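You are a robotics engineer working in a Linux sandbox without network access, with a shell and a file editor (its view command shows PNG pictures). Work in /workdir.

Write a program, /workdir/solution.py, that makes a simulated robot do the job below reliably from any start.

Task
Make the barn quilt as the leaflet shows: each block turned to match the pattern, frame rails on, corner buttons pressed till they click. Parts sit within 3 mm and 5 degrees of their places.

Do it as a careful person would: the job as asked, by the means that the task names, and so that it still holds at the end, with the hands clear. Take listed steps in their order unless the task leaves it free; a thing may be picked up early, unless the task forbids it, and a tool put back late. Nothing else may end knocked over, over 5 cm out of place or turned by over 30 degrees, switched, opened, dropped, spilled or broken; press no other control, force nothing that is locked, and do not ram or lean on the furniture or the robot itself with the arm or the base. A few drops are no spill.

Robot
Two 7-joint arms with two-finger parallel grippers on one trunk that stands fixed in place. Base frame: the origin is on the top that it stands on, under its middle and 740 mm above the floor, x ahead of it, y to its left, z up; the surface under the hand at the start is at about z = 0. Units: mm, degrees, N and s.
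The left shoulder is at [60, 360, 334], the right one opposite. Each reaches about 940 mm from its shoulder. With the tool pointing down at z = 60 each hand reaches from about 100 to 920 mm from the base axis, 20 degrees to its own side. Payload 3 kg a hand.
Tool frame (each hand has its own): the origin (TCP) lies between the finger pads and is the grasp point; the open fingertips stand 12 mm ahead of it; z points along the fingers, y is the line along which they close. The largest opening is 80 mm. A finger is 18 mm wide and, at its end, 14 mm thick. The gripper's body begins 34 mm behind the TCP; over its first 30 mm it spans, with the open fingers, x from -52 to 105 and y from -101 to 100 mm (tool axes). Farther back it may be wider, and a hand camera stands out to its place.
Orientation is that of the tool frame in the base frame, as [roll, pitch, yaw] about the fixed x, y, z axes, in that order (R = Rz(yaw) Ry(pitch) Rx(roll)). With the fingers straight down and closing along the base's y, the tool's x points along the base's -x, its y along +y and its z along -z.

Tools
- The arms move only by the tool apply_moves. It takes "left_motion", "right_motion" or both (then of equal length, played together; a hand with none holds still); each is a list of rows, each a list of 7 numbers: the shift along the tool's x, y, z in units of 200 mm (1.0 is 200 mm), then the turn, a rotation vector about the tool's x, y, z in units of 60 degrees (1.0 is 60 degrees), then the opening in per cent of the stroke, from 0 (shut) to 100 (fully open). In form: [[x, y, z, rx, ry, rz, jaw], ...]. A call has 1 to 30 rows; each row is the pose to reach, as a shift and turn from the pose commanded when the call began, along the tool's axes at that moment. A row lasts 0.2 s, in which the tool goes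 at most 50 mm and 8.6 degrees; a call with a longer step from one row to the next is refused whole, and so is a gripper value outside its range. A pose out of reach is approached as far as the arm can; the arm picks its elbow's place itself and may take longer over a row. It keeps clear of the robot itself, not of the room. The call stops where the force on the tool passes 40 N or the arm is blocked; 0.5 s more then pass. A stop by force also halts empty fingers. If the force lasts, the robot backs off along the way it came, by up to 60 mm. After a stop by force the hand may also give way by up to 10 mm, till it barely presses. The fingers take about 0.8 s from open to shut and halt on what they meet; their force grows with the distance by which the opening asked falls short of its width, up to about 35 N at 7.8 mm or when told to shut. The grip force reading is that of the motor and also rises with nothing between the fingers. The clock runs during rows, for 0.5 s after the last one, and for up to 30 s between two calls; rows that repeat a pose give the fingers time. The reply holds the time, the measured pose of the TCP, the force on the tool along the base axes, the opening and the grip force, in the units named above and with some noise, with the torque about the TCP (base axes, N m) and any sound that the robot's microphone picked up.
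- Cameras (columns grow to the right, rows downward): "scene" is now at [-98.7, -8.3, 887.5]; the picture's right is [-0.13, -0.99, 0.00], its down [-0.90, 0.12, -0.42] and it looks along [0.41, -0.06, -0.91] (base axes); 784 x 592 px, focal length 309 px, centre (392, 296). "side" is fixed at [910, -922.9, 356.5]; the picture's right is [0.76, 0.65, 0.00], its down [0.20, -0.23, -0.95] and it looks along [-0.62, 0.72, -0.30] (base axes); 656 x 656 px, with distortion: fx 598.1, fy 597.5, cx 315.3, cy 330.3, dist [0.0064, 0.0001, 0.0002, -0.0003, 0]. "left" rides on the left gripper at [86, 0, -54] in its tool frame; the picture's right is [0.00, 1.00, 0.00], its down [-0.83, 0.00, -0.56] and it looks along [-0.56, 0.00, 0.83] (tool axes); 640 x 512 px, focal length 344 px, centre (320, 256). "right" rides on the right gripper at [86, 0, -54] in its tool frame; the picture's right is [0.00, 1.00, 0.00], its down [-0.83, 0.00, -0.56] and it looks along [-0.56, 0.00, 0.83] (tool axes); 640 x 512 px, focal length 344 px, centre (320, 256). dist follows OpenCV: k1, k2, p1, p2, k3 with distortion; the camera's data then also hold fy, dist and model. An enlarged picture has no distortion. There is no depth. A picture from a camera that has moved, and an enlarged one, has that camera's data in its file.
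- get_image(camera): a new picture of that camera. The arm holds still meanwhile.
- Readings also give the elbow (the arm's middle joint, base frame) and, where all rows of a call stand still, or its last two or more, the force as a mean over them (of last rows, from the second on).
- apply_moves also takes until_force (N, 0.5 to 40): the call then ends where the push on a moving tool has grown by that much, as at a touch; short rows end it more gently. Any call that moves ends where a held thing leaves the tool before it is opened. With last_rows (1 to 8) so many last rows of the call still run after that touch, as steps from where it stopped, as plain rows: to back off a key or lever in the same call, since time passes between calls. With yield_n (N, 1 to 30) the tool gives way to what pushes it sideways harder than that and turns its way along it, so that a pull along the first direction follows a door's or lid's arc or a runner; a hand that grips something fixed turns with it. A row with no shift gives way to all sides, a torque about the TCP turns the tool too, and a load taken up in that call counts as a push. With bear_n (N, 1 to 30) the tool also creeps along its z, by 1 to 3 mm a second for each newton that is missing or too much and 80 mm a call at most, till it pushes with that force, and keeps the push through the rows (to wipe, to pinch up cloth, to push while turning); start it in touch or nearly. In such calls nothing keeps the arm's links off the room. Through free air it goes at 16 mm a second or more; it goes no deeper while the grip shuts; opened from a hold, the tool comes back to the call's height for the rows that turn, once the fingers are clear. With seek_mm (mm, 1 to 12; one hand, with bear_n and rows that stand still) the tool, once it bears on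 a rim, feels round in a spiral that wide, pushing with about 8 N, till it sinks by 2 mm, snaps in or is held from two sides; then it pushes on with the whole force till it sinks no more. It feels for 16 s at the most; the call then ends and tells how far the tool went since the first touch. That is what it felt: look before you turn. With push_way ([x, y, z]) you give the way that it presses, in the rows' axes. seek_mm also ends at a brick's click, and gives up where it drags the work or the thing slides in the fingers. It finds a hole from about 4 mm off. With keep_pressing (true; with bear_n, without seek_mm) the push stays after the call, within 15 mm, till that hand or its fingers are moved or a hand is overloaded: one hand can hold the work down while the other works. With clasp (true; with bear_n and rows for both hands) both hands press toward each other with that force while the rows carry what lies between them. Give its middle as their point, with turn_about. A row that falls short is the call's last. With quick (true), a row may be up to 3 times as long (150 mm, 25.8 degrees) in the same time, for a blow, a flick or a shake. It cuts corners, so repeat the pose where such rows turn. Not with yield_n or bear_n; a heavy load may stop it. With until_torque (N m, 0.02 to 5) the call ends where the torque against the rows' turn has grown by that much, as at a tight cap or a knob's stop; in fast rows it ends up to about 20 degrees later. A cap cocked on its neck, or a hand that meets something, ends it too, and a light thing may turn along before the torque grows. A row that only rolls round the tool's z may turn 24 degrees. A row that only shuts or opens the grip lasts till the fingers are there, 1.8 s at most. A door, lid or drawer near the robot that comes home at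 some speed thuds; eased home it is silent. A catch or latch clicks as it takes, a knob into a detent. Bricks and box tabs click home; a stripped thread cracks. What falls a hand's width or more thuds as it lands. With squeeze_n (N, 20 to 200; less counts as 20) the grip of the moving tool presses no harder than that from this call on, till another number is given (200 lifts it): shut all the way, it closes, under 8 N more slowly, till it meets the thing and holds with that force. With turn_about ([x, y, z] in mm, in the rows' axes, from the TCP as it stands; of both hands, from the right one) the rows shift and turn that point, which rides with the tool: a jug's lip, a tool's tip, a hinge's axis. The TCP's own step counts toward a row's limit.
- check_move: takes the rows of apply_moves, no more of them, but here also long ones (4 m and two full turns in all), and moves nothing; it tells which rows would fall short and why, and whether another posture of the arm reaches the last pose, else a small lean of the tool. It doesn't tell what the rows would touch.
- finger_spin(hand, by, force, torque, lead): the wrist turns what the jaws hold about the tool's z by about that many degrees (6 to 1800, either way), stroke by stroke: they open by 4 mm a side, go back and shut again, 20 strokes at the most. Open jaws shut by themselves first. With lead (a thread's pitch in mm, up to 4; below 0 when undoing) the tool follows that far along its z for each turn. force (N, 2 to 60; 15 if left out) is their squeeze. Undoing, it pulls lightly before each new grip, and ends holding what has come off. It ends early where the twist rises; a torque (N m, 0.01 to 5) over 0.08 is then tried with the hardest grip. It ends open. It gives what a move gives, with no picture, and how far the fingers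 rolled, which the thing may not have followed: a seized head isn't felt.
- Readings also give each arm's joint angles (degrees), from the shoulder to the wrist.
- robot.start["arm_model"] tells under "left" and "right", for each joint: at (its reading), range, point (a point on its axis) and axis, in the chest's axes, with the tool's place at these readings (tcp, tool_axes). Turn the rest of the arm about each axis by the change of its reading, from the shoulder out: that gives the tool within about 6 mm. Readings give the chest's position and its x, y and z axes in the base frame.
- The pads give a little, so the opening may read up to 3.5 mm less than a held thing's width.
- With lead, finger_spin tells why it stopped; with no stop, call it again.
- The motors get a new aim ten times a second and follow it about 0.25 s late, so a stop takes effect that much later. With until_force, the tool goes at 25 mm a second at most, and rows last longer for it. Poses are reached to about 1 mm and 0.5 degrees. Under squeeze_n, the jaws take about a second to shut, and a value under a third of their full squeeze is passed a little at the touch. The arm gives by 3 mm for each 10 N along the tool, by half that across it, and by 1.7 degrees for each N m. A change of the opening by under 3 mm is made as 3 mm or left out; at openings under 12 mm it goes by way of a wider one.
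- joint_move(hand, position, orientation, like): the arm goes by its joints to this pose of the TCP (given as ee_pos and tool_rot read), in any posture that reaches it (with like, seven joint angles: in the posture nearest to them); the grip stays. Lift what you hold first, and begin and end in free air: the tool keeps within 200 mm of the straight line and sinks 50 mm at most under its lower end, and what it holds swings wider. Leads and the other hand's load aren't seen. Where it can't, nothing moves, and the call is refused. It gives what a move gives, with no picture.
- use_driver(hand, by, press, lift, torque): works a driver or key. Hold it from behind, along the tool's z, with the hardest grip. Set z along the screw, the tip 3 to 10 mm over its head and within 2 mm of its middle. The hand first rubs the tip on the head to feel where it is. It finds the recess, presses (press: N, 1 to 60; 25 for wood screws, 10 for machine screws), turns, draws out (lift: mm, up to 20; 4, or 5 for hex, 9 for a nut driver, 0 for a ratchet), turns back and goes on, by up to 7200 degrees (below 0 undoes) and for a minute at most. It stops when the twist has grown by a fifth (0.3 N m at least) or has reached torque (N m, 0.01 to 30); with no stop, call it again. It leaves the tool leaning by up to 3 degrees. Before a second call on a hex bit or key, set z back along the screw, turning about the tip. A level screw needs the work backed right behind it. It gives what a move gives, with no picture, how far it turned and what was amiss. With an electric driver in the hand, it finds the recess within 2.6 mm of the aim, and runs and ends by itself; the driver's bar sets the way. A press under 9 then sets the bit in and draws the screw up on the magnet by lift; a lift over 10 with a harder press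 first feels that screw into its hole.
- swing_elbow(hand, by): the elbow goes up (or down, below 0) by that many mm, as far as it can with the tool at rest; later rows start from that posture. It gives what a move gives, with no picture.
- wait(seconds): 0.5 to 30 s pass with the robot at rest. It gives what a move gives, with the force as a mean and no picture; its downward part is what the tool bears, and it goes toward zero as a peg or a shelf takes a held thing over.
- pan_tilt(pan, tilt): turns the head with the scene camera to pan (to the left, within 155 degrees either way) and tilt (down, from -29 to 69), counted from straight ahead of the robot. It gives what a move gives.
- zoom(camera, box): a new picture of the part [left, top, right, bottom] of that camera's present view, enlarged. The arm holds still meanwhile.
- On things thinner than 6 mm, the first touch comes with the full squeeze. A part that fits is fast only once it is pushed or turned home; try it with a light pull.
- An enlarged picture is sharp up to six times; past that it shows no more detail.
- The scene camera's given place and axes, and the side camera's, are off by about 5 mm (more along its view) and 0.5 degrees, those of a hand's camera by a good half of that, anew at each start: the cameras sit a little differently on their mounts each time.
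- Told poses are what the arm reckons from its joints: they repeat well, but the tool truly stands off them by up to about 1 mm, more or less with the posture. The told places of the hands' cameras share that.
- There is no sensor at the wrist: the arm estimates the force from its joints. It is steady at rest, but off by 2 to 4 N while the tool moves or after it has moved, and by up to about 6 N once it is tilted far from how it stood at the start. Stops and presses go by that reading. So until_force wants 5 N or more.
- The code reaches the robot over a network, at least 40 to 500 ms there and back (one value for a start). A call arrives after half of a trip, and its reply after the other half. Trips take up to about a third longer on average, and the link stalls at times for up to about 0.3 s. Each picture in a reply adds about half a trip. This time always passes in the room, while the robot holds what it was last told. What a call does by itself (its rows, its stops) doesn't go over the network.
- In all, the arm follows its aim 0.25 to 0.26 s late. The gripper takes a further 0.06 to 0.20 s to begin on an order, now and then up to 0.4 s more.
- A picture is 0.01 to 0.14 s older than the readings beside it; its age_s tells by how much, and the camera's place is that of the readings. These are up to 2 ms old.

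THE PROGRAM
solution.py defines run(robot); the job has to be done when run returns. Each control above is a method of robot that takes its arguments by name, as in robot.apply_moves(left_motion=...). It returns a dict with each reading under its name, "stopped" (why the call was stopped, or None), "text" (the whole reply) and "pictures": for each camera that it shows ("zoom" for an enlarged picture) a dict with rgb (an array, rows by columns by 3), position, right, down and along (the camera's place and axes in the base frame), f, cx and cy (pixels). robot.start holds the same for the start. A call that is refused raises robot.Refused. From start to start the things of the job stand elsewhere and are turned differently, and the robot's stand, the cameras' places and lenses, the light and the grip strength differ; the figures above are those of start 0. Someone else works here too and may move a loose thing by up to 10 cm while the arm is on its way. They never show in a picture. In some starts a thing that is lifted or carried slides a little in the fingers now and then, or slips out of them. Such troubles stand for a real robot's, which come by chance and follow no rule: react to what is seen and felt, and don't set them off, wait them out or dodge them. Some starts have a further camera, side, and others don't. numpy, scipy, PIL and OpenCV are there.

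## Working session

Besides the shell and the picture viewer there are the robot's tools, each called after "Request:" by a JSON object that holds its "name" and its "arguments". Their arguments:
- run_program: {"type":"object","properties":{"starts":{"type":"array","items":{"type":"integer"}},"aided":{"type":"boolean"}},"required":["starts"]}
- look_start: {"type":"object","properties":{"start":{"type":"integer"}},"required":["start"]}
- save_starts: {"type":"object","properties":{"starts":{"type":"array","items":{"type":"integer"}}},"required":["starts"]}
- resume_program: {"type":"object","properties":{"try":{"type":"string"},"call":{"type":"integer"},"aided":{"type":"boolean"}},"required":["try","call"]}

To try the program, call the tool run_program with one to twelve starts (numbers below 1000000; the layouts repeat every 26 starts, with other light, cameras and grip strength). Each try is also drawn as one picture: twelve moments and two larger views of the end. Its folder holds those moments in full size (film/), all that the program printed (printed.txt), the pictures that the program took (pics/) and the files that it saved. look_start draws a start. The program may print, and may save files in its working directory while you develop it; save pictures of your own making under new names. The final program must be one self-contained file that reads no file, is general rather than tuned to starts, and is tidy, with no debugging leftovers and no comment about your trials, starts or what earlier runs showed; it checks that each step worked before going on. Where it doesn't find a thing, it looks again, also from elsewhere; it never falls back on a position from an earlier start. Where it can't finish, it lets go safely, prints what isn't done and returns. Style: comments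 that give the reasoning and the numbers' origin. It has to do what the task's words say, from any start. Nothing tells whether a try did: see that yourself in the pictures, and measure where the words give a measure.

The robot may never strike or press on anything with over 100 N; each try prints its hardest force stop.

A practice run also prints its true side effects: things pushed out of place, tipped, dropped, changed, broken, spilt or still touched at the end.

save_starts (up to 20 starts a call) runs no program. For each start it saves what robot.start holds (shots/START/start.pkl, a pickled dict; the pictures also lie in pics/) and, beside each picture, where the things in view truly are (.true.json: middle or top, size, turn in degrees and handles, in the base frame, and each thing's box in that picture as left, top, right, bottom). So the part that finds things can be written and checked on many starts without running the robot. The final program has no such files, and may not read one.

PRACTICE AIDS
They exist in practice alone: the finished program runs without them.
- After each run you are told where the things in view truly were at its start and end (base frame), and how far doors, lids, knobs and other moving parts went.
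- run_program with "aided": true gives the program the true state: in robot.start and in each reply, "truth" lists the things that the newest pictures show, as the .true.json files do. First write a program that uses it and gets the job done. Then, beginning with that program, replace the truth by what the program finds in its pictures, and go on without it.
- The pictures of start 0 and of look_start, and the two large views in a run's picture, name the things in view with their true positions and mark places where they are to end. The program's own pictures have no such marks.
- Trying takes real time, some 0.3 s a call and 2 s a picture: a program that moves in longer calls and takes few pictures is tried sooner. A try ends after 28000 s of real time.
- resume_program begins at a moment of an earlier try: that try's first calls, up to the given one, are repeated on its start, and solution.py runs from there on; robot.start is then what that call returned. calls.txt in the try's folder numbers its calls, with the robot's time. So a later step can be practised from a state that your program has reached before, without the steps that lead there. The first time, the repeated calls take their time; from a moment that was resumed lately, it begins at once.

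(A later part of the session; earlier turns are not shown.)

```bash
cd /workdir; cat > /tmp/e1.py <<'E'
exec(open('/workdir/dev/sub.py').read())
s=open('/workdir/src/f_plan.py').read()
a=s.index('    def route(self, start, goal):');b=s.index('    def viewpoints(')
s=s[:a]+'''    def passable(self, A, B, least):
        """Which of the straight moves of the joints from postures A to B keep the least gaps."""
        clear = np.ones(len(A), bool)
        for stride in (20, 3):      # degrees; the coarse pass sorts out most at little cost
            if clear.any():
                start, step = A[clear, None], (B - A)[clear, None]
                shares = np.linspace(0, 1, 3 + int((np.abs(step) * JOINT_EFFORT).max() / stride))
                clear[clear] = (self.in_free_air(start + shares[:, None] * step) > least).all((1, 2))
        return clear

    def stops_between(self, start, goal):
        """Free postures that mix the joints of two others; most have the arm pulled in or up."""
        random = np.random.default_rng()
        stops = start + random.uniform(-0.1, 1.1, (600, 7)) * (goal - start)
        stops[:, :2] += random.normal((0, -10), (25, 12), (600, 2))
        stops[150:, [1, 3]] = random.uniform((-70, -165), (25, -25), (450, 2))
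        stops[150:, [2, 4]] *= random.uniform(0, 1, (450, 1))
        stops[150:, 5] = np.maximum(stops[150:, 1] - stops[150:, 3], 50)
        stops = np.clip(stops, LOWEST, HIGHEST)
        return stops[self.in_free_air(stops).min(1) > 12][-200:]

    def route(self, start, goal):
        """Postures that lead from start to goal by straight moves of the joints, or None.
        Trees of such moves grow from both ends over a set of stops until they share one."""
        least = np.minimum(self.in_free_air(np.array([start, goal])).min(0) - 2, 0)
        if self.passable(start[None], goal[None], least)[0]:
            return [goal]
        nodes = np.r_[[start, goal], self.stops_between(start, goal)]
        untried = [effort(nodes[:, None], nodes) for _ in range(2)]
        trees = [{0: [0]}, {1: [1]}]      # each stop of a tree with the way to it
        for _ in range(8):
            for tree, efforts in zip(trees, untried):
                inner, outer = np.array(list(tree)), np.setdiff1d(range(len(nodes)), list(tree))
                nearest = inner[efforts[np.ix_(outer, inner)].argmin(1)]
                efforts[outer, nearest] = np.inf
                clear = self.passable(nodes[nearest], nodes[outer], least)
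                tree.update({k: tree[j] + [k] for j, k in zip(nearest[clear], outer[clear])})
            ways = [nodes[trees[0][k] + trees[1][k][-2::-1]] for k in trees[0].keys() & trees[1].keys()]
            if ways:
                return list(min(ways, key=lambda way: (effort(way[:-1], way[1:]) + 40).sum())[1:])
        return None

'''+s[b:]
s=s.replace('''JOINT_EFFORT = np.array([1, 1, 1, 1, 0.6, 0.6, 0.3])
''','''JOINT_EFFORT = np.array([1, 1, 1, 1, 0.6, 0.6, 0.3])


def effort(q, other):
    """How far apart postures are, in degrees; the joints of the wrist move less of the arm."""
    return np.linalg.norm((q - other) * JOINT_EFFORT, axis=-1)
''')
s=s.replace("np.linalg.norm((q - posture) * JOINT_EFFORT) / 100","effort(q, posture) / 100").replace("np.linalg.norm((q - take[4]) * JOINT_EFFORT) / 100","effort(q, take[4]) / 100")
s=s.replace("        return stops[self.in_free_air(stops).min(1) > 12][-200:]","        return random.permutation(stops[self.in_free_air(stops).min(1) > 12])[:200]")
open('/workdir/src/f_plan.py','w').write(s)
E
python /tmp/e1.py; cat > dev/t_route2.py <<'E'
exec(open('/workdir/dev/sim.py').read().split("if __name__")[0])
np.set_printoptions(suppress=True,precision=1,linewidth=200)
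for (i,n),a,b in (((1,6),[-30,3,63,-157,18,154,-80],[129,-12,-17,-170,-20,116,38]),((1,13),[-39,26,-3,-104,-5,122,5],[137,4,-3,-135,-5,131,23]),((1,14),[-100,-10,0,-125,0,115,0],[134,5,0,-135,-1,130,39]),((21,16),[-106,-55,62,-171,39,95,12],[83,54,39,-66,-32,80,46]),((21,17),[-150,-10,0,-125,0,115,0],[161,31,-47,-116,-9,133,-30])):
    job,_=snap(i,n);m=job.motion('right')
    for k in range(3):
        t=time.time();r=m.route(np.array(a,float),np.array(b,float));print(i,n,round(time.time()-t,1),r and [np.int32(x).tolist() for x in r[:-1]])
E
python dev/t_route2.py
```

```text
1 6 1.6 [[112, -65, 0, -147, 4, 81, -10], [134, -32, 16, -162, 3, 126, -37]]
1 6 1.2 [[80, -53, -1, -123, 1, 69, -62], [132, -55, 0, -120, -1, 65, 49], [138, -12, 15, -156, -2, 131, 42]]
1 6 1.5 [[66, -64, 31, -159, -17, 95, -5], [112, -58, 53, -163, -16, 105, 31]]
1 13 1.9 [[136, -64, 0, -145, -1, 80, 10]]
1 13 1.7 [[154, -53, -1, -73, -2, 50, 15]]
1 13 1.3 [[161, -46, -2, -44, -4, 50, 15]]
1 14 2.1 [[134, -52, 0, -133, 0, 80, 36]]
1 14 1.7 [[161, -59, 0, -86, 0, 50, 42]]
1 14 1.7 [[131, -55, 0, -124, 0, 69, 32]]
21 16 2.2 None
21 16 2.6 None
21 16 3.0 None
21 17 2.0 [[161, -39, 0, -67, 0, 50, -21]]
21 17 1.9 [[161, -66, 0, -128, -1, 61, -16]]
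21 17 2.3 [[153, -21, -5, -51, -2, 50, 0]]
```

```bash
cd /workdir; python - <<'E'
exec(open('/workdir/dev/sub.py').read())
sub('f_plan.py',"        random = np.random.default_rng()\n","")
s=open('/workdir/src/f_plan.py').read().replace("random.uniform","RANDOM.uniform").replace("random.normal","RANDOM.normal").replace("random.permutation","RANDOM.permutation").replace("JOINT_EFFORT = np.array([1, 1, 1, 1, 0.6, 0.6, 0.3])\n","JOINT_EFFORT = np.array([1, 1, 1, 1, 0.6, 0.6, 0.3])\nRANDOM = np.random.default_rng(0)\n");open('/workdir/src/f_plan.py','w').write(s)
E
cat > dev/t_s.py <<'E'
exec(open('/workdir/dev/sim.py').read().split("if __name__")[0])
np.set_printoptions(suppress=True,precision=1,linewidth=200)
ims=[]
for x in sys.argv[1:]:
    i,n=x.split(':');job,a=snap(i,n)
    try: _step(job,*a)
    except Setback as e:
        print(i,n,e);p=job.holding
        if p: print(step_of(p.grasp)*[1,1,1,57,57,57],tool_at(p.hand,job.rig.posture(p.hand))[:3,3],np.int32(job.rig.posture(p.hand)))
    ims.append(job.rig.robot.last)
cv2.imwrite('/tmp/o.png',np.hstack([cv2.resize(m,(480,384)) for m in ims if m is not None])[:,:,::-1])
E
python dev/t_s.py 18:13 22:21 24:12 | cut -c1-200
```

```text
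held counts 0 0 0 [ 0.  0.  0. -0. -0.  0.]
18 13 the part is not to be made out in the fingers
[ -58.     0.    22.1 -178.1    0.    18.7] [ 469.4 -486.2   72.2] [ 108  -21 -139 -149  -69  171   83]
held counts 2 5 20 [-4.9  1.1 -3.7 -0.5 -0.9  0. ]
22 21 the part is not to be made out in the fingers
[  0.    0.   30.   46.3 173.   -0. ] [ 438.5 -146.1   91.9] [   0   11   26 -149  -14  158  106]
24 12 the right hand fell short of its aim
[   0.     0.    22.4   -0.  -164.1   -0. ] [ 318.9 -266.9   72.7] [   8   -2    8 -171  -51  161    9]
```

View /tmp/o.png

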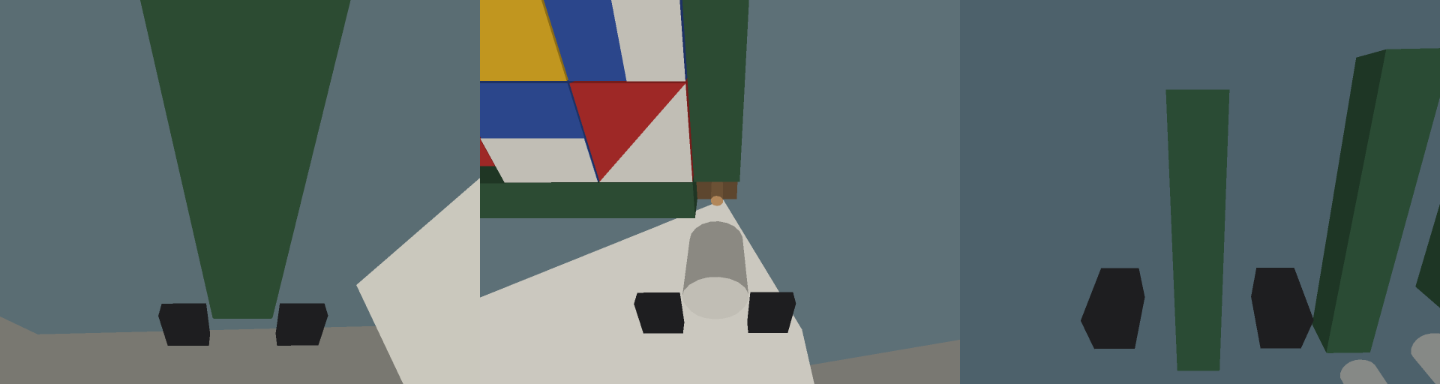

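```bash
cd /workdir; cp -r src dev/src_v1; cat > /tmp/e2.py <<'E'
exec(open('/workdir/dev/sub.py').read())
# ---- kit
sub('b_kit.py','''        self.top, self.top_colours = self._top_face()
''','''        self.top, self.top_colours = self._top_face()
        self.skin, self.normals = self._skin()
''')
sub('b_kit.py','''        if self.patch is None:
            return points, np.full(len(points), self.colour)
        polygon = self.patch[:, :2].astype(np.float32)
        depth = np.array([cv2.pointPolygonTest(polygon, tuple(p[:2]), True) for p in points])
        clear = np.abs(depth) > 2
        return points[clear], np.where(depth[clear] > 0, WHITE, self.colour)
''','''        points = points[np.abs(self._depth_in_patch(points)) > 2]
        return points, self.colours_at(points)

    def _depth_in_patch(self, points):
        if self.patch is None:
            return np.full(len(points), -np.inf)
        return np.array([cv2.pointPolygonTest(footprint(self.patch), tuple(p[:2]), True) for p in points])

    def colours_at(self, points):
        return np.where((self._depth_in_patch(points) > 0) & (points[:, 2] == self.height), WHITE, self.colour)

    def _skin(self):
        """Points about 8 mm apart on all faces, and outward normals as long as their share of area."""
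        half, points, normals = np.r_[self.half, self.height / 2], [], []
        spread = [(2 * np.arange(count) + 1) / count - 1 for count in np.maximum(half // 4, 4).astype(int)]
        for axis, side in itertools.product(range(3), (-1, 1)):
            face = lattice(*spread[:axis], [side], *spread[axis + 1:])
            outward = np.tile(side * np.eye(3)[axis], (len(face), 1))
            if self.round:      # the square is drawn in to a circle
                face[:, :2] *= (np.abs(face[:, :2]).max(1) / np.hypot(face[:, 0], face[:, 1]))[:, None]
                outward = outward if axis == 2 else face * [1, 1, 0]
            points.append((face + [0, 0, 1]) * half)
            normals.append(outward * half.prod() / half[axis] / len(face))
        return np.vstack(points), np.vstack(normals)
''')
sub('b_kit.py','''    def meets(self, other):
        return gap(self.T, other.T) < 150 and overlap(self.corners(), other.corners()) > 120
''','''    def meets(self, other):
        return gap(self.T, other.T) < 150 and overlap(self.corners(), other.corners()) > 120

    def astray(self):
        """Whether it lies any other way than flat on the table with its top up."""
        return apply(self.T, self.kind.foot)[:, 2].max() > 5

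    def toppled(self):
        return lean_of(self.T) > 45

    def upper_side(self):
        """The direction in its own frame, as a yaw, of the side that a toppled part turns up."""
        side = np.degrees(np.arctan2(self.T[2, 1], self.T[2, 0]))
        return side if self.kind.round else side - wrap(side, 90)

    def stance(self):
        """A frame on the face that is underneath, with z up and y across the part where the
        fingers can span it, and the part's half sizes in that frame."""
        tip = turn(1, 90 * round(lean_of(self.T) / 90))
        side = turn(2, self.upper_side() if 45 < lean_of(self.T) < 135 else 0)
        half = np.r_[self.kind.half, self.kind.height / 2] @ np.abs(tip if self.kind.round else side @ tip)[:3, :3]
        if half[1] > STROKE / 2:
            tip, half = tip @ turn(2, 90), half[[1, 0, 2]]
        return shift(z=self.kind.height / 2) @ side @ tip @ shift(z=-half[2]), half

    def rests(self):
        """Attitudes, standing on z = 0, in which to set it down, each with a cost.  The hand can
        turn it by a quarter at the most; let go within 30 degrees of a face, it falls onto that."""
        if not self.toppled():
            return [(np.eye(4), 0)]
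        upside_down = lean_of(self.T) > 135
        attitudes = [(turn(1, -short - 90 * upside_down) @ turn(2, -side), short / 6) for short in (0, 15, 28)
                     for side in ((0, 180) if upside_down else (self.upper_side(),))]
        return [(shift(z=-apply(T, self.kind.corners)[:, 2].min()) @ T, cost) for T, cost in attitudes]
''')
sub('b_kit.py','''    def solids(self):
''','''    def seated(self):
        return [Part(place.kind, self.T @ place.on_board) for place in self.places if place.filled]

    def solids(self):
''')
# ---- vision
sub('d_vision.py','''    """The pose near a guess at which a thing's outlines lie on the edges in a view.''','''    """The pose near a guess at which a thing's outlines lie on the edges in some views.''')
s=open('/workdir/src/d_vision.py').read()
a=s.index("    def __init__(self, view, guess, outlines, prior");b=s.index("def calibrate(")
s=s[:a]+'''    def __init__(self, views, guess, outlines, prior, spans=(6, 3, 1.5)):
        self.T = guess
        for span in spans:
            edges = [Edges(view, self.T, outlines, span) for view in views]
            for scale in np.maximum(0.5, span * edges[0].scale * np.array([0.5, 0.25, 0.12, 0.06])):
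                miss, J, _ = misfits(edges, self.T)
                weighted = J.T * weights(miss, scale)
                normal = weighted @ J + prior
                self.T = self.T @ nudge(np.linalg.solve(normal, weighted @ miss - prior @ step_of(inverse(guess) @ self.T)))
        self.count = int((np.abs(misfits(edges, self.T)[0]) < 1.5).sum())
        self.visible = sum(each.visible for each in edges)
        self.share = self.count / max(self.visible, 12)
        self.spread = np.sqrt(np.diag(np.linalg.inv(normal)))


'''+s[b:]
s=s.replace('''def weights(miss, scale):''','''def misfits(edges, T):
    return [np.concatenate(column) for column in zip(*(each.misfit(T) for each in edges))]


def weights(miss, scale):''')
s=s.replace("(np.concatenate(c) for c in zip(*(e.misfit(board.T) for e in edges)))","misfits(edges, board.T)").replace("Fit(view, ","Fit([view], ")
s+='''

def with_news(view, kind, known):
    """A copy of a view in which NEW is added to the class of each pixel that has a colour of this
    kind of part where none of the known parts accounts for it."""
    marked = view.without([])
    for colour in {kind.colour, *kind.top_colours}:
        rest = view.without([part.corners() for part in known if part.kind.colour == colour] +
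                            [apply(part.T, part.kind.patch) for part in known if colour == WHITE and part.kind.patch is not None])
        marked.labels[opened(rest.labels == colour, 4) > 0] += NEW
    return marked


def find_stray(views, kind, area):
    """The pose of a part that may lie any way, from views marked by with_news; or None.
    A crowd of poses is bred to cover the new pixels, and the best is fitted to the edges."""
    nodes, inside = grid_over(area, 5.0)
    nodes = (nodes[inside][:, None] + lattice([0], [0], (8, 18, 28, 38, 48))).reshape(-1, 3)
    labels = np.array([view.labels_at(nodes) for view in views])
    support = (labels >= NEW).sum(0) - 2 * (labels == TABLE).sum(0)
    if support.max() < 1:
        return None
    colours, rows = kind.colours_at(kind.skin), np.arange(len(kind.skin))
    table = np.full((len(rows), 2 * NEW), -1.0)
    table[:, UNSEEN], table[rows, colours], table[rows, colours + NEW] = 0, 0.2, 1
    middle = shift(z=kind.height / 2)

    def worth(poses):
        points, normals = apply(poses, kind.skin), kind.normals @ np.swapaxes(poses[:, :3, :3], 1, 2)
        total = np.zeros(len(poses))
        for view in views:
            sight = view.T[:3, 3] - poses[:, :3, 3]
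            shown = np.maximum(np.einsum("npk,nk->np", normals, sight / np.linalg.norm(sight, axis=1, keepdims=True)), 0)
            total += (shown * table[rows, view.labels_at(points)]).sum(1)
        return total / len(views) / kind.half.prod() - np.maximum(-1 - points[..., 2].min(1), 0) / 10

    count = 2400
    crowd = turn(2, RANDOM.uniform(0, 360, count)) @ turn(1, RANDOM.choice((0, 0, 15, 30, 90, 90, 180), count))
    crowd = crowd @ turn(2, 90 * RANDOM.integers(4, size=count))
    crowd[:, :3, 3] = RANDOM.choice(nodes[support == support.max()], count)
    crowd = crowd @ inverse(middle)
    for size in np.geomspace(8, 1, 14):      # mm; the turns move the ends by as much
        best = crowd[np.argsort(-worth(crowd))[:int(12 * size)]]
        steps = np.tile(np.eye(4), (900, 1, 1))
        steps[:, :3, 3] = RANDOM.normal(0, 0.6 * size, (900, 3))
        steps[:, :3, :3] = Rotation.from_rotvec(RANDOM.normal(0, size, (900, 3)) / (kind.half[1] + [0, 1, 1] * (kind.half[0] - kind.half[1:]))).as_matrix()
        crowd = np.r_[best, RANDOM.choice(best, 900) @ middle @ steps @ inverse(middle)]
    T = best[0]
    if worth(T[None])[0] < 0.25:
        return None
    for view in views:
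        view.labels %= NEW
    fit = Fit(views, T, kind.outlines, doubt([3, 3, 3], [6, 6, 6]), (4, 2))
    return right_way_up(views, kind, fit.T) if fit.share > 0.35 else None


def right_way_up(views, kind, T):
    """A part without a pattern has the same outline upside down; its socket, a dark spot in the
    middle of the underside, tells which it is.  With neither face in view the top is taken to be up."""
    if kind.patch is not None:
        return T
    flipped = T @ shift(z=kind.height) @ turn(0, 180)
    facing, k, view = max(((U[:3, 2] @ sight / np.linalg.norm(sight), k, view) for k, U in enumerate((T, flipped))
                           for view in views for sight in [view.T[:3, 3] - U[:3, 3]]), key=lambda option: option[0])
    shown, other = (T, flipped) if k == 0 else (flipped, T)
    points = np.r_[circle(1.5, kind.height, sides=6), [0, 1, 0] * circle(1, 0, sides=1)[:0], lattice((-2, 0, 2), np.array([-1, 1]) * (kind.half[1] - 4), [kind.height])]
    pixels = np.float32(view.pixels(view.local(apply(shown, points))))
    light = cv2.remap(view.rgb, pixels[None, :, 0], pixels[None, :, 1], cv2.INTER_LINEAR)[0].sum(1)
    print("socket", facing, np.median(light[:6]) / max(np.median(light[6:]), 1), lean_of(shown))
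    return other if facing > 0.3 and np.median(light[:6]) < 0.8 * np.median(light[6:]) else shown
'''
s=s.replace(", [0, 1, 0] * circle(1, 0, sides=1)[:0]","")
open('/workdir/src/d_vision.py','w').write(s)
sub('b_kit.py',"ANY = classes(*range(UNSEEN))\n","ANY = classes(*range(UNSEEN))\nNEW = UNSEEN + 1\n")
sub('f_plan.py',"RANDOM = np.random.default_rng(0)\n","")
sub('a_base.py','''class Setback(''','''RANDOM = np.random.default_rng(0)


class Setback(''')
sub('a_base.py',"import Rotation\n\n\n","import Rotation\n\n")
# ---- plan
sub('f_plan.py',"[between(start, A) + way + between(B, end) for way in ways]","[between(start, A) + way + along(way[-1], [B, end]) for way in ways]")
s=open('/workdir/src/f_plan.py').read()
a=s.index("def part_grasps(");b=s.index("def stud_grasps(")
s=s[:a]+'''def part_grasps(part, aside):
    """Tool poses in a part's frame, each with a cost that grows with its oddness.

    On the board a finger ends up over a neighbour, so the depth of the grip is how far the part
    must drop when let go.  With 11.5 mm it is already between its neighbours, and it can still
    slide some way in the fingers.  A lying button is gripped below its widest line.
    To set a part aside, odder grasps will do."""
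    frame, half = part.stance()
    square = abs(half[0] - half[1]) < 1
    disc = square and part.kind.round
    depth = 19.0 if part.toppled() else 14.0 if disc else 11.5
    offsets = [0] if disc else [0, 0.43, -0.43] + [0.22, -0.22] * (part.kind is RAIL) + [0.72, -0.72] * aside
    tilts = {0: 0, 15: 1, -12: 2, 30: 3, **({42: 5, 52: 7, -26: 7} if aside else {})}
    for yaw, offset, tilt, shallow in itertools.product(range(0, 360, 30 if disc else 90 if square else 180), offsets, tilts, (0, 4.5)):
        x, y, _ = turn(2, yaw)[:3, 0] * offset * half[0]
        grasp = grasp_pose(x, y, 2 * half[2] - depth + shallow, yaw, tilt)
        if not (np.abs(apply(grasp, HAND_UNDERSIDE) - [0, 0, half[2]]) < half + 4).all(1).any():
            yield frame @ grasp, tilts[tilt] + 4 * abs(offset) + 1.2 * shallow


'''+s[b:]
a=s.index("def load_of(");b=s.index("def picks(")
s=s[:a]+'''class Plan:
    """How one hand takes a thing of some width and where it brings it.  grasp is the tool in the
    thing's frame, entry the posture in free air from which the hand comes down, and way the poses
    with the thing."""

    def __init__(self, hand, thing, width, grasp, opening, entry, way, goal, place=None):
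        self.hand, self.thing, self.width, self.grasp, self.opening = hand, thing, width, grasp, opening
        self.entry, self.way, self.goal, self.place = entry, way, goal, place


'''+s[b:]
a=s.index("def carry_way(");b=s.index("def serves(")
s=s[:a]+'''def carry_way(motion, ground, q, part, width, grasp, goal):
    """The way of a part to its release over goal, and the last posture; or None.  It is carried
    just above the tallest thing on the table, so that a slip is a short fall."""
    height = max(ground.top, QUILT_TOP) + 18
    start, end = part.T @ grasp, goal @ grasp
    A, B = (shift(z=height - apply(T, part.kind.corners)[:, 2].min()) @ T @ grasp for T in (part.T, goal))
    lift = shift(z=release_lift(ground, end, width))
    load = np.r_[finger_points(width + 10)[::2], apply(inverse(grasp), part.kind.foot)]
    return motion.carry(q, start, A, lift @ B if part.toppled() else B, lift @ end, load)


def plan_transfer(motion, ground, parts, goals, aside, posture):
    """The simplest way to bring one of these like parts to one of the goals, which are
    (pose, cost, place), for an arm that now stands in a given posture; or None."""
    width, grasps = 2 * parts[0].stance()[1][1], list(part_grasps(parts[0], aside))
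    fingers, tool, takes = finger_points(width + 10)[::2], tool_at(motion.hand, posture), []
    for part in parts:
        for cost, grasp, opening, q in picks(motion, ground, part.T, width, grasps):
            there = gap(part.T @ grasp, tool) < 110 and angle_between(part.T @ grasp, tool) < 6      # no reason to leave
            takes.append((cost + effort(q, posture) / 100 - 1.5 * there, grasp, q, part, opening))
    if not takes:
        return None
    take_costs, take_grasps, take_postures = (np.array(column) for column in list(zip(*takes))[:3])
    goal_poses, goal_costs = (np.array(column) for column in list(zip(*goals))[:2])
    ends = goal_poses[None] @ take_grasps[:, None]
    lifts = np.array([release_lift(ground, row, width) for row in ends])
    ends[..., 2, 3] += lifts
    costs = take_costs[:, None] + goal_costs + lifts / (1.5 if aside else 6)
    costs[lifts > (60 if parts[0].toppled() else 0.5 if aside else 13.5)] = np.inf
    order, tries = np.argsort(costs, axis=None)[:min(6000, np.isfinite(costs).sum())], 0
    for first in range(0, len(order), 400):
        i, j = np.unravel_index(order[first:first + 400], costs.shape)
        guesses = motion.swung(take_postures[i], tool_at(motion.hand, take_postures[i]), ends[i, j])
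        postures, awkward = motion.descend(np.clip(guesses, LOWEST, HIGHEST), ends[i, j], fingers)
        total = costs[i, j] + awkward + effort(postures, take_postures[i]) / 100
        for k in np.argsort(total)[:min(12, np.isfinite(total).sum())]:
            (_, grasp, q, part, opening), (goal, _, place) = takes[i[k]], goals[j[k]]
            entry = motion.way_out(q, part.T @ grasp, finger_points(opening)[::2])
            way = entry and carry_way(motion, ground, q, part, width, grasp, goal)
            if way and motion.way_out(way[1], way[0][-1], fingers):
                return Plan(motion.hand, part, width, grasp, opening, entry[1], way[0], goal, place)
            tries += 1
        if tries > 60:
            break
    return None


'''+s[b:]
s=s.replace("part_grasps(kind, False)","part_grasps(Part(kind, T), False)").replace("Plan(motion.hand, board, grasp, opening, entry[1], goal, way[0])","Plan(motion.hand, board, 2 * STUD_HALF, grasp, opening, entry[1], way[0], goal)")
open('/workdir/src/f_plan.py','w').write(s)
# ---- map
s=open('/workdir/src/h_map.py').read().replace("Fit(view, ","Fit([view], ");open('/workdir/src/h_map.py','w').write(s)
sub('h_map.py','''    """The share of a part's visible top that shows these colours; 0 if little of it is in view."""''','''    """The share of a part's visible top that shows these colours; NaN if little of it is in view."""''')
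sub('h_map.py',"if seen.mean() > 0.3 else 0.0","if seen.mean() > 0.3 else np.nan")
sub('h_map.py','''    def ground(self, without=None):
        return Ground(self.board_solids() + [part.corners() for part in self.parts if part is not without])

    def loose(self, kind):
        return [part for part in self.parts if part.kind is kind]
''','''    def ground(self, without=()):
        return Ground(self.board_solids() + [part.corners() for part in self.parts if part not in without])

    def strays(self):
        return [part for part in self.parts if part.astray()]

    def loose(self, kind):
        """The parts of a kind that lie flat on the table with nothing on them."""
        return [part for part in self.parts if part.kind is kind and not any(part.meets(stray) for stray in self.strays())]
''')
sub('h_map.py','''        self.parts = [part for part in self.parts if colour_share(view, part.kind, part.T, TABLE) < 0.6]
        area, rest, shown = self.area_near(view.T[:3, 3], radius), view.without(self.board_solids()), []
''','''        self.parts = [part for part in self.parts if not colour_share(view, part.kind, part.T, TABLE) > 0.6]
        area, shown = self.area_near(view.T[:3, 3], radius), []
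        rest = view.without(self.board_solids() + [stray.corners() for stray in self.strays()])
''')
sub('h_map.py',"met = [other for other in self.parts if part.meets(other)]","met = [other for other in self.parts if part.meets(other) and not other.astray()]")
sub('h_map.py','''        return [(flat(*spot[:2], yaw_of(part.T) + spin), gap(shift(*spot), part.T) / 100 + abs(spin) / 60, None)
                for spot in chosen for spin in (0, 50, -50, 100, -100, 150, -150)]
''','''        return [(flat(*spot[:2], yaw_of(part.T) + spin) @ rest, gap(shift(*spot), part.T) / 100 + abs(spin) / 60 + cost, None)
                for spot in chosen for spin in (0, 50, -50, 100, -100, 150, -150) for rest, cost in part.rests()]

    def news(self, view, kind):
        return with_news(view, kind, self.parts + self.board.seated())

    def add_found(self, part):
        """Enter a part that was found where it fell.  A block or rail may have dropped into one
        of its places; a button there would still lack its click, so it counts as a stray."""
        for place in self.board.open_places(part.kind):
            seat = part.kind.nearest_turn(self.board.T @ place.on_board, part.T)
            if not part.kind.round and np.abs(apply(seat, part.kind.corners) - part.corners()).max() < 3:
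                place.filled = True
                return
        if not part.astray():
            part.T = levelled(part.T)
        self.parts.append(part)

    def odd_spots(self, views, kind):
        """Where views from the head show the colours of a kind that no known part accounts for."""
        nodes, inside = grid_over(self.room.area(10), 4.0)
        nodes = nodes + [0, 0, 15]
        odd = np.any([self.news(view, kind).labels_at(nodes) >= NEW for view in views], 0)
        _, patches, sizes, _ = cv2.connectedComponentsWithStats(opened(odd & inside & (self.room.clearance(nodes) > -15), 3))
        return [nodes[patches == k].mean(0) for k in 1 + np.argsort(-sizes[1:, cv2.CC_STAT_AREA])]
''')
E
python /tmp/e2.py && cat > src/i_job.py <<'E'


# ------------------------------------------------------------------- getting about and looking

# Folded postures to wait in; the first joint is chosen for the table at hand.
FOLDS = np.array([(0, -55, 0, -150, 0, 95, 20), (0, -10, 0, -125, 0, 115, 0)], float)


class Scout:
    """Moves the empty hands and keeps the map.  One arm works at a time; the other is parked."""

    def __init__(self, robot):
        self.rig, self.map = Rig(robot), None
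        self.parking = {}
        self.main = None      # the hand that builds

    def say(self, text):
        print(f"{self.rig.reading['time_s']:.0f} s: {text}")

    def motion(self, hand):
        """The arm's freedom with the other one parked, or as it stands if it has no parking yet."""
        other = self.parking.get(OTHER[hand], self.rig.posture(OTHER[hand]))
        return Motion(hand, self.map.room, other, self.rig.refused[hand])

    def rise(self, hand):
        """Bring a hand that is near the table up into free air."""
        rig = self.rig
        tool = rig.tool(hand)
        lowest = apply(tool, EMPTY_HAND)[:, 2].min()
        if lowest < FREE_AIR + 10:
            lift = max(self.map.ground().top + 5 - lowest, 0)
            way = self.motion(hand).way_out(rig.posture(hand), tool, finger_points(rig.width(hand))[::2], lift)
            rig.move(hand, way[0] if way else [shift(z=lift) @ tool])
        if rig.openings[hand] > AJAR:
            rig.jaws(hand, AJAR)

    def travel(self, hand, q):
        rig = self.rig
        if apart(hand, rig.posture(hand), q) > 8:
            self.park(OTHER[hand])
            self.rise(hand)
            route = self.motion(hand).route(rig.posture(hand), q)
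            if route is None:
                rig.refused[hand].append(tool_at(hand, q))
                raise Setback(f"there is no way for the {hand} arm")
            rig.swing(hand, route)

    def park(self, hand):
        if apart(hand, self.rig.posture(hand), self.parking[hand]) > 80:
            self.rise(hand)
            route = self.motion(hand).route(self.rig.posture(hand), self.parking[hand])
            if route is None:
                raise Setback(f"there is no way for the {hand} arm")
            self.rig.swing(hand, route)

    def choose_parking(self, hand):
        """Park where the arm neither hides the table from the head camera nor stands over it."""
        rig, room, eye = self.rig, self.map.room, self.rig.robot.start["pictures"]["scene"]["position"]
        spots = apply(room.table, lattice(np.linspace(-0.7, 0.6, 12), np.linspace(-0.8, 0.8, 20), [0]) * [*room.half, 0])
        rays = eye + np.linspace(0.1, 1, 20)[:, None] * (spots - eye)[:, None]
        columns = spots[:, None] + lattice([0], [0], (300, 400, 500, 600))

        def cost(q):
            balls = ball_centres(link_frames(hand, q))
            return ((ball_gaps(rays, balls, BALL_RADIUS).min(1) < 0).mean() + abs(q[0] - rig.posture(hand)[0]) / 4000
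                    + (ball_gaps(columns, balls, BALL_RADIUS).min(1) < 100).mean())

        options = np.array([fold + [azimuth, *[0] * 6] for fold in FOLDS for azimuth in range(-150, 151, 25)])
        options = options[self.motion(hand).in_free_air(options).min(1) > 25]
        for q in sorted(options, key=cost):
            route = self.motion(hand).route(rig.posture(hand), q)
            if route:
                rig.swing(hand, route)
                self.parking[hand] = q
                return
        self.parking[hand] = rig.posture(hand)

    def hand_view(self, hand):
        view = self.rig.look(hand)
        self.map.hide_fixtures(view)
        return view

    def look(self, hand):
        """Update the map from a hand camera; gives the things that it showed."""
        view = self.hand_view(hand)
        fit = self.map.track_board(view)
        return self.map.observe(view, SIGHT) + [self.map.board] * bool(fit)

    def views_round(self, hand, point, distance):
        """Views of a point from three sides, as far apart as may be; none if it is out of reach."""
        stands = self.motion(hand).viewpoints(point, distance)[:16]
        trio = max(itertools.combinations(stands, 3), default=(), key=lambda trio: sum(
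            min(abs(wrap(a[1] - b[1])), 100) ** 0.5 for a, b in itertools.combinations(trio, 2)))
        views = []
        for q, _ in sorted(trio, key=lambda stand: stand[0][6]):
            self.travel(hand, q)
            views.append(self.hand_view(hand))
        return views

    def calibrate(self, hand):
        """Find a hand camera's true mount from views of the board, if the hand gets there."""
        camera, board = self.rig.cameras[hand], self.map.board
        views = [] if camera.calibrated else self.views_round(hand, board.T[:3, 3] + [0, 0, STUD_TOP], 215)
        if views and not calibrate(camera, views, board):
            self.map.stale = True
            raise Setback(f"the {hand} camera did not find the board")

    def head_views(self):
        """The whole table from the head, then six enlarged pieces of it, with the arms parked."""
        room = self.map.room
        for hand in SHOULDERS:
            self.park(hand)
        whole = self.rig.look("scene")
        middles = apply(room.table, lattice((-0.4, 0.35), (-0.57, 0, 0.57), [0]) * [*room.half, 0])
        views = [whole] + [self.rig.zoom(whole, middle, 290) for middle in middles]
        for view in views:
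            self.map.hide_fixtures(view)
        return views

    def prepare(self):
        """Clear the view, map the table and calibrate the cameras against the board."""
        rig = self.rig
        if self.map is None:
            self.map = Map(Room(rig.look("scene")))
        for hand in SHOULDERS:
            if hand not in self.parking:      # the hands may start beside the top of the leaflet
                rig.move(hand, [shift(z=max(LEAFLET_TOP + 110 - rig.tool(hand)[2, 3], 1)) @ rig.tool(hand)], opening=AJAR)
                self.choose_parking(hand)
        x, y = self.map.room.table[:2, 3]
        rig.call(rig.robot.pan_tilt, pan=float(np.degrees(np.arctan2(y, x + 100))), tilt=66)
        views = self.head_views()
        self.map.survey(views)
        from_head = self.map.board.T
        main = min(SHOULDERS, key=lambda hand: gap(shift(*SHOULDERS[hand]), from_head))
        self.calibrate(main)
        # The head camera's error of up to 10 mm is much the same all over the table.
        error = self.map.board.T[:3, 3] - from_head[:3, 3]
        if np.linalg.norm(error) < 18:
            rig.cameras["scene"].mount[:3, 3] += error @ views[0].told[:3, :3]
            self.map.survey(views)
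        self.main = main

    def hands_for(self, point):
        """The hands in the order in which to send them to a point; the builder has a head start."""
        return sorted(SHOULDERS, key=lambda hand: np.linalg.norm(point[:2] - SHOULDERS[hand]) - 200 * (hand == self.main))

    def find_near(self, kind, point):
        """Look closely for a part that is not on the map, however it lies; tells whether one is there."""
        point = np.r_[point[:2], 15]
        for hand in self.hands_for(point):
            self.calibrate(hand)
            views = self.views_round(hand, point, 250)
            if views:
                T = find_stray([self.map.news(view, kind) for view in views], kind, self.map.area_near(point, 150))
                print("stray", kind.name, T is not None and (T[:3, 3], lean_of(T), yaw_of(T)))
                if T is not None:
                    self.map.add_found(Part(kind, T, 250 / views[0].focal))
                for view in views:
                    self.map.observe(view, SIGHT)
                return T is not None
        return False

    def search(self, kind):
        """Look until every part of a kind is accounted for: from the head, then with a hand at
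        whatever has its colours and wherever the head can't see."""
        views = self.head_views()
        self.map.survey(views)
        for spot in self.map.odd_spots(views[1:], kind)[:4]:
            if self.map.lacks(kind):
                self.find_near(kind, spot)
        for _ in range(12):
            spot = self.map.blind_spot(self.map.board.T[:3, 3])
            if spot is None or not self.map.lacks(kind):
                break
            self.map.give_up_on(spot)
            for hand in self.hands_for(spot):
                stands = [q for q, _ in self.motion(hand).viewpoints(spot, 260)[:8]]
                if stands:
                    self.travel(hand, min(stands, key=lambda q: effort(q, self.rig.posture(hand))))
                    self.look(hand)
                    break


# --------------------------------------------------------------------- taking and setting down

OVER_QUILT = QUILT_TOP + 3      # the last look at a held part has its underside this high


class Handler(Scout):
    """Takes things and sets them down, and checks each stage of that."""

    def __init__(self, robot):
        super().__init__(robot)
        self.holding = None      # the plan whose thing the fingers have closed on
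        self.in_doubt = None     # the part that has left the map and is not yet known to be down

    def take(self, make_plan):
        """Go to the thing of a plan, measure it from near by and grip it.  make_plan gives the
        best plan for what is known at the time.  Gives the plan that was followed, or None."""
        rig, plan = self.rig, make_plan()
        if plan is None:
            return None
        hand = plan.hand
        self.calibrate(hand)
        for _ in range(3):
            self.travel(hand, plan.entry)
            self.look(hand)
            plan = make_plan()
            if plan is None:
                return None
            if apart(hand, plan.entry, rig.posture(hand)) < 25:
                break
        else:
            self.travel(hand, plan.entry)
        thing, before = plan.thing, plan.thing.T
        rig.jaws(hand, plan.opening)
        rig.move(hand, [shift(z=HOVER) @ before @ plan.grasp])
        # Someone may have moved it meanwhile, so it is measured once more just before the grip.
        there = thing in self.look(hand) or thing in self.map.parts and thing.blur < CLOSE_UP
        if not there or gap(thing.T, before) > 5 or angle_between(thing.T, before) > 8:
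            raise Setback("the thing is not where it was")
        grip = thing.T @ plan.grasp
        if self.map.ground([thing]).headroom(grip, hand_points(plan.opening - 3)) < -1:
            raise Setback("there is no room for the fingers")
        rig.confirm(hand, [grip] + plan.way)
        if gap(rig.tool(hand), grip) > 1.5:
            rig.move(hand, [shift(z=HOVER) @ grip])
        if thing in self.map.parts:
            self.map.parts.remove(thing)
            self.in_doubt = thing
        if rig.feel(hand, grip, 8, 4.0):
            rig.refused[hand].append(grip)
            raise Setback("the fingers met something on the way down")
        self.holding = plan
        rig.jaws(hand, 0)
        self.check_grip()
        return plan

    def gripping(self):
        """The pads give, so the opening may read up to 3.5 mm under the width of what is held."""
        return -4 < self.rig.width(self.holding.hand) - self.holding.width < 2

    def check_grip(self):
        if not self.gripping():
            raise Setback("the fingers don't hold what they should")

    def held_pose(self):
        return self.rig.tool(self.holding.hand) @ inverse(self.holding.grasp)

    def measure_held(self):
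        """Correct the grasp to what the hand camera shows; gives the board's fit in the same
        picture, or None.  The pads fix a part across them; between them it can slide and pitch."""
        plan = self.holding
        kind, view, guess = plan.thing.kind, self.rig.look(plan.hand), self.held_pose()
        self.check_grip()
        axes = np.kron(np.eye(2), turn(2, heading(plan.grasp))[:3, :3])
        fit, slid = (Fit([view], guess, kind.outlines, axes @ prior @ axes.T, spans) for prior, spans in (
            (doubt([1, 1, 0.7], [0.5, 0.3, 0.5]), (2.5, 1.5)), (doubt([4, 1, 4], [0.7, 4, 0.7]), (9, 4, 1.5))))
        print("held counts", fit.count, slid.count, fit.visible, step_of(inverse(fit.T) @ slid.T) * [1, 1, 1, 57, 57, 57])
        if slid.count > 1.15 * fit.count + 2:      # stray edges must not pass for a slide
            fit = slid
        if fit.share > 0.3:      # else it has no outline against its background, and touch must tell
            plan.grasp = inverse(fit.T) @ self.rig.tool(plan.hand)
        view.hide(apply(self.held_pose(), kind.corners * [1.06, 1.06, 1]))
        self.map.hide_fixtures(view)
        return self.map.track_board(view)

    def let_go(self, height):
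        """Open by 5 mm a side, which the neighbours leave room for, and go up by so much."""
        plan = self.holding
        if self.in_doubt:
            self.in_doubt.T = self.held_pose()
        self.rig.jaws(plan.hand, min(max(self.rig.width(plan.hand), plan.width - 1) + 11, STROKE))
        self.holding = None
        self.rig.move(plan.hand, [shift(z=height) @ self.rig.tool(plan.hand)])

    def way_to(self, goal):
        """A new way for the held part from where it is, or None."""
        plan, hand = self.holding, self.holding.hand
        found = carry_way(self.motion(hand), self.map.ground(), self.rig.posture(hand),
                          Part(plan.thing.kind, self.held_pose()), plan.width, plan.grasp, goal)
        return found and found[0]

    def carry(self, way):
        """Follow a way up to where it goes straight down."""
        last = min(k for k, T in enumerate(way) if gap(T, way[-1]) < 0.5 and angle_between(T, way[-1]) < 0.5 and T[2, 3] > way[-1][2, 3] + 30)
        self.rig.move(self.holding.hand, way[:last + 1], stride=20)
        self.check_grip()

    def set_aside(self, goal, way):
        rig, plan = self.rig, self.holding
        part = plan.thing
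        self.carry(way)
        if not part.toppled():
            self.measure_held()
        end = goal @ plan.grasp
        end = shift(z=release_lift(self.map.ground(), end, plan.width)) @ end
        rig.move(plan.hand, [shift(z=OVER_QUILT) @ end])
        rig.feel(plan.hand, end, 8, 2.5)
        self.check_grip()
        self.let_go(HOVER)
        if not part.astray():      # else it has yet to fall onto its face, and is looked for
            self.map.add_found(Part(part.kind, part.T, np.inf))
            self.in_doubt = None
        self.say(f"the {plan.hand} hand has set a {part.kind.name} aside")

    def put_down(self):
        """Bring a part that can't go where it was meant to onto the bare table, or else lower it
        where it is."""
        rig, plan = self.rig, self.holding
        part = Part(plan.thing.kind, self.held_pose())
        goals = [(plan.thing.T, 1.5, None)] + self.map.free_spots(part, self.main, ())
        for goal, _, _ in sorted(goals, key=lambda goal: goal[1])[:30] * (not plan.abandoned):
            way = self.way_to(goal)
            if way:
                plan.abandoned = True
                return self.set_aside(goal, way)
        rig.feel(plan.hand, shift(z=-part.corners()[:, 2].min()) @ rig.tool(plan.hand), 7, 2.5)
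        self.let_go(HOVER)

    def set_in_place(self):
        """Line the held part up with its place, seen in the same picture, and lower it in."""
        rig, plan, board = self.rig, self.holding, self.map.board
        hand, kind, goal, touches = plan.hand, plan.thing.kind, plan.goal, 0
        on_board = inverse(board.T) @ kind.nearest_turn(board.T @ plan.place.on_board, goal)
        self.carry(plan.way)
        for _ in range(9):
            fit = self.measure_held()
            before, goal = goal, levelled(board.T, fit.T[2, 3] if fit else 0) @ on_board
            if gap(goal, before) > 12 or angle_between(goal, before) > 6:      # the board was moved
                way = self.way_to(goal)
                if way is None:
                    raise Setback("the place has gone out of reach")
                self.carry(way)
                continue
            above = shift(z=OVER_QUILT - BOARD_TOP) @ goal
            miss = apply(self.held_pose(), kind.corners) - apply(above, kind.corners)
            print("miss", np.abs(miss).max(0), "grasp", plan.grasp[:3, 3], fit and (fit.share, fit.T[:3, 3], yaw_of(fit.T)))
            if np.abs(miss[:, 2]).max() > 4 or np.abs(miss[:, :2]).max() > 1.5:
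                if rig.feel(hand, above @ plan.grasp, 8, 4.0):
                    raise Setback("something lies on the board")
                continue
            end = goal @ plan.grasp
            end = shift(z=release_lift(self.map.ground(), end, plan.width)) @ end
            if np.abs(miss[:, :2]).max() > 0.5:
                rig.move(hand, [above @ plan.grasp])
            touched = rig.feel(hand, end, 7, 1.5)
            self.check_grip()
            print("down", touched, self.held_pose()[2, 3], (end @ inverse(plan.grasp))[2, 3], rig.reading[hand + "_contact_force"])
            # Friction may stop a part on the chamfer of its stud or pin; let go, it slides on.
            entered = self.held_pose()[2, 3] < (QUILT_TOP - 2.5 if kind.round else STUD_TOP)
            if not touched or entered or rig.tool(hand)[2, 3] < end[2, 3] + 2:
                return
            touches += 1
            rig.move(hand, [above @ plan.grasp])
            if touches == 3:
                break
        raise Setback(f"the {kind.name} does not go into its place")

    def press_home(self):
        """Let go, press on the part with shut fingers, and tell by their height whether it is down."""
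        rig, hand, kind = self.rig, self.holding.hand, self.holding.thing.kind
        tips = finger_points(0)
        self.let_go(self.held_pose()[2, 3] + kind.height + 6 - apply(rig.tool(hand), tips)[:, 2].min())
        rig.jaws(hand, 0)
        start = rig.tool(hand)
        seated = BOARD_TOP + kind.height
        for force in (15, 25, 36) if kind.round else (9, 20):
            rig.feel(hand, shift(z=seated - 3 - 0.4 * force - apply(start, tips)[:, 2].min()) @ start, force, 1.2)
            height = apply(rig.tool(hand), tips)[:, 2].min()
            print("press", force, height, rig.reading[hand + "_contact_force"], [l for l in rig.reading["text"].split("\n") if "_" not in l and "joints" not in l and "chest" not in l and "head" not in l])
            down = height < seated + 1.5
            if down and (not kind.round or "click" in rig.reading["text"]):
                break
        rig.move(hand, [start])
        return down

    def fill(self):
        """Put the held part into its place; a picture, if it shows the place, has the last word."""
        hand, kind, place = self.holding.hand, self.holding.thing.kind, self.holding.place
        self.set_in_place()
        down = self.press_home()
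        self.rise(hand)
        share = colour_share(self.hand_view(hand), kind, self.map.board.T @ place.on_board, kind.top_colours)
        print("share", share)
        if not down or share < 0.75:
            raise Setback(f"the {kind.name} does not sit in its place")
        place.filled, self.in_doubt = True, None
        self.say(f"a {kind.name} is in place")

    def free_hands(self):
        if self.holding and self.in_doubt and self.gripping():
            self.put_down()
        if self.holding:
            self.let_go(HOVER)
        for hand in SHOULDERS:
            self.rise(hand)

    def recover(self):
        """After a setback: free the hands, and bring the map up to date before anything else moves."""
        self.free_hands()
        if self.in_doubt:
            part = self.in_doubt
            found = self.find_near(part.kind, part.T[:3, 3])
            self.in_doubt = None
            if not found:
                self.search(part.kind)
        if self.map.stale:
            self.map.survey(self.head_views())


# ----------------------------------------------------------------------------------- the job

PATIENCE = 20      # steps in a row without a part placed; clearing the board's way takes up to 8


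class Job(Handler):
    """Decides what to do next."""

    def __init__(self, robot):
        super().__init__(robot)
        self.board_goal = []      # where the board is to be slid, once that has been chosen

    def plan(self, hand, parts, goals, aside):
        parts = [part for part in parts if part in self.map.parts]
        if not parts or not goals:
            return None
        ground = self.map.ground(parts if aside else ())
        return plan_transfer(self.motion(hand), ground, parts, goals, aside, self.rig.posture(hand))

    def place_one(self, hand, kind):
        board = self.map.board
        plan = self.take(lambda: self.plan(hand, self.map.loose(kind), [
            (board.T @ place.on_board @ T, 0, place) for place in board.open_places(kind) for T in kind.turns], False))
        if plan:
            self.fill()
        return bool(plan)

    def move_aside(self, hand, part, shunned=()):
        plan = self.take(lambda: self.plan(hand, [part], self.map.free_spots(part, self.main, shunned), True))
        if plan:
            self.set_aside(plan.goal, plan.way)
        return bool(plan)

    def sweep(self, goal):
        """What the board covers on its way to a goal, with 8 mm to spare, and the parts in it."""
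        swept = apply(np.array([self.map.board.T, goal]), SLAB * 1.08).reshape(-1, 3)
        return swept, [part for part in self.map.parts if overlap(part.corners(), swept) > 0]

    def board_goals(self):
        """Poses of the board with every place in reach, those that mean the least work first."""
        board, motion, options = self.map.board, self.motion(self.main), []
        for x, y, spin in lattice(*[np.arange(-180, 181, 15)] * 2, (0, 12, -12, 24, -24, 40, -40)):
            goal = shift(x, y) @ board.T @ turn(2, spin)
            if 300 < motion.polar(goal)[0] < 500:
                swept, in_way = self.sweep(goal)
                if self.map.room.clearance(swept).min() > 0:
                    options.append((np.hypot(x, y) + abs(spin) + 150 * len(in_way), len(options), goal))
        for _, _, goal in sorted(options):
            # The places have to stay in reach if the slide ends a few mm off its goal.
            if all(serves(motion, shift(*off) @ goal, board.places) for off in lattice((-3, 3), (-3, 3))):
                yield goal

    def make_room(self):
        """If some places are out of the arm's reach, take a step toward sliding the bare board
        to where none is: set aside a part in its way, or slide it.  Tells whether it did."""
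        board = self.map.board
        if board.seated() or serves(self.motion(self.main), board.T, board.places):
            return False
        stuck = []
        for goal in itertools.islice(itertools.chain(self.board_goal, self.board_goals()), 25):
            self.board_goal = [goal]
            swept, in_way = self.sweep(goal)
            if not in_way:
                if self.slide_board(goal):
                    return True
            elif not any(part in stuck for part in in_way):
                if any(self.move_aside(self.main, part, [swept]) for part in in_way):
                    return True
                stuck += in_way
        return False

    def slide_board(self, goal):
        hand, board = self.main, self.map.board
        plan = self.take(lambda: plan_slide(self.motion(hand), self.map.ground(), board, goal))
        if plan:
            self.map.stale = True
            self.rig.move(hand, plan.way, stride=15)
            board.T = levelled(self.held_pose())
            self.let_go(HOVER)
            self.rise(hand)
            self.map.stale, self.board_goal = board not in self.look(hand), []
            self.say("the board is slid into easy reach")
        return bool(plan)

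    def clear_beside(self, part):
        """Set aside the nearest neighbour of a part that can be moved; tells whether one could."""
        others = [other for kind in STEPS for other in self.map.loose(kind) if other is not part and gap(other.T, part.T) < 130]
        return any(self.move_aside(hand, other) for other in sorted(others, key=lambda other: gap(other.T, part.T))
                   for hand in self.hands_for(other.T[:3, 3]))

    def step(self, kind):
        """One step toward the next place of a kind, by the simplest means that has a plan."""
        for stray in self.map.strays():
            if any(self.move_aside(hand, stray) for hand in self.hands_for(stray.T[:3, 3])) or self.clear_beside(stray):
                return
        if self.make_room():
            return
        if not self.map.loose(kind):
            self.search(kind)
            if not self.map.loose(kind):
                raise Setback(f"no {kind.name} is to be seen that lies free")
        for hand in (self.main, OTHER[self.main]):
            if self.place_one(hand, kind) or any(self.move_aside(hand, part) for part in self.map.loose(kind)):
                return
        if not any(self.clear_beside(part) for part in self.map.loose(kind)):
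            self.map.stale = True
            raise Setback(f"no {kind.name} can be reached")

    def inspect(self):
        """With the arms parked, see from the head that every place shows its colours.  A part
        that doesn't is looked at from near by, like one that fell."""
        for hand in SHOULDERS:
            self.park(hand)
        board = self.map.board
        view = self.rig.zoom(self.rig.look("scene"), board.T[:3, 3], 170)
        T = Fit([view], board.T, board.outlines(), doubt([4, 4, 1], [0.2, 0.2, 1])).T
        shares = [colour_share(view, place.kind, T @ place.on_board, place.kind.top_colours) for place in board.places]
        print("inspect", np.round(shares, 2).tolist())
        for place, share in zip(board.places, shares):
            if share < 0.6:
                place.filled, self.in_doubt = False, Part(place.kind, board.T @ place.on_board)
                raise Setback(f"a {place.kind.name} does not look right")

    def to_do(self):
        """The kinds of the parts that are not in place, in the leaflet's order."""
        return [place.kind for place in (self.map.board if self.map else Board(np.eye(4))).open_places()]

    def build(self):
        """Tells whether the quilt was finished."""
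        idle, fewest = 0, len(self.to_do())
        while idle < PATIENCE:
            try:
                if self.main is None:
                    self.prepare()
                self.recover()
                if not self.to_do():
                    self.inspect()
                    return True
                self.step(self.to_do()[0])
            except Setback as setback:
                self.say(setback)
            idle = 0 if len(self.to_do()) < fewest else idle + 1
            fewest = min(fewest, len(self.to_do()))
        return False

    def withdraw(self):
        """Put down what is held and park the arms."""
        for _ in range(4 * bool(self.parking)):
            try:
                self.free_hands()
                for hand in self.parking:
                    self.park(hand)
                return
            except Setback as setback:
                self.say(setback)


def run(robot):
    job = Job(robot)
    if job.build():
        job.say("the quilt is finished")
    else:
        job.withdraw()
        to_do = job.to_do()
        job.say("not done: " + (", ".join(f"{to_do.count(kind)} x {kind.name}" for kind in STEPS if kind in to_do) or "the last check"))
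E
python - <<'E'
exec(open('/workdir/dev/sub.py').read())
sub('f_plan.py',"self.entry, self.way, self.goal, self.place = entry, way, goal, place\n","self.entry, self.way, self.goal, self.place = entry, way, goal, place\n        self.abandoned = False      # once set, one try has been made to bring the thing elsewhere\n")
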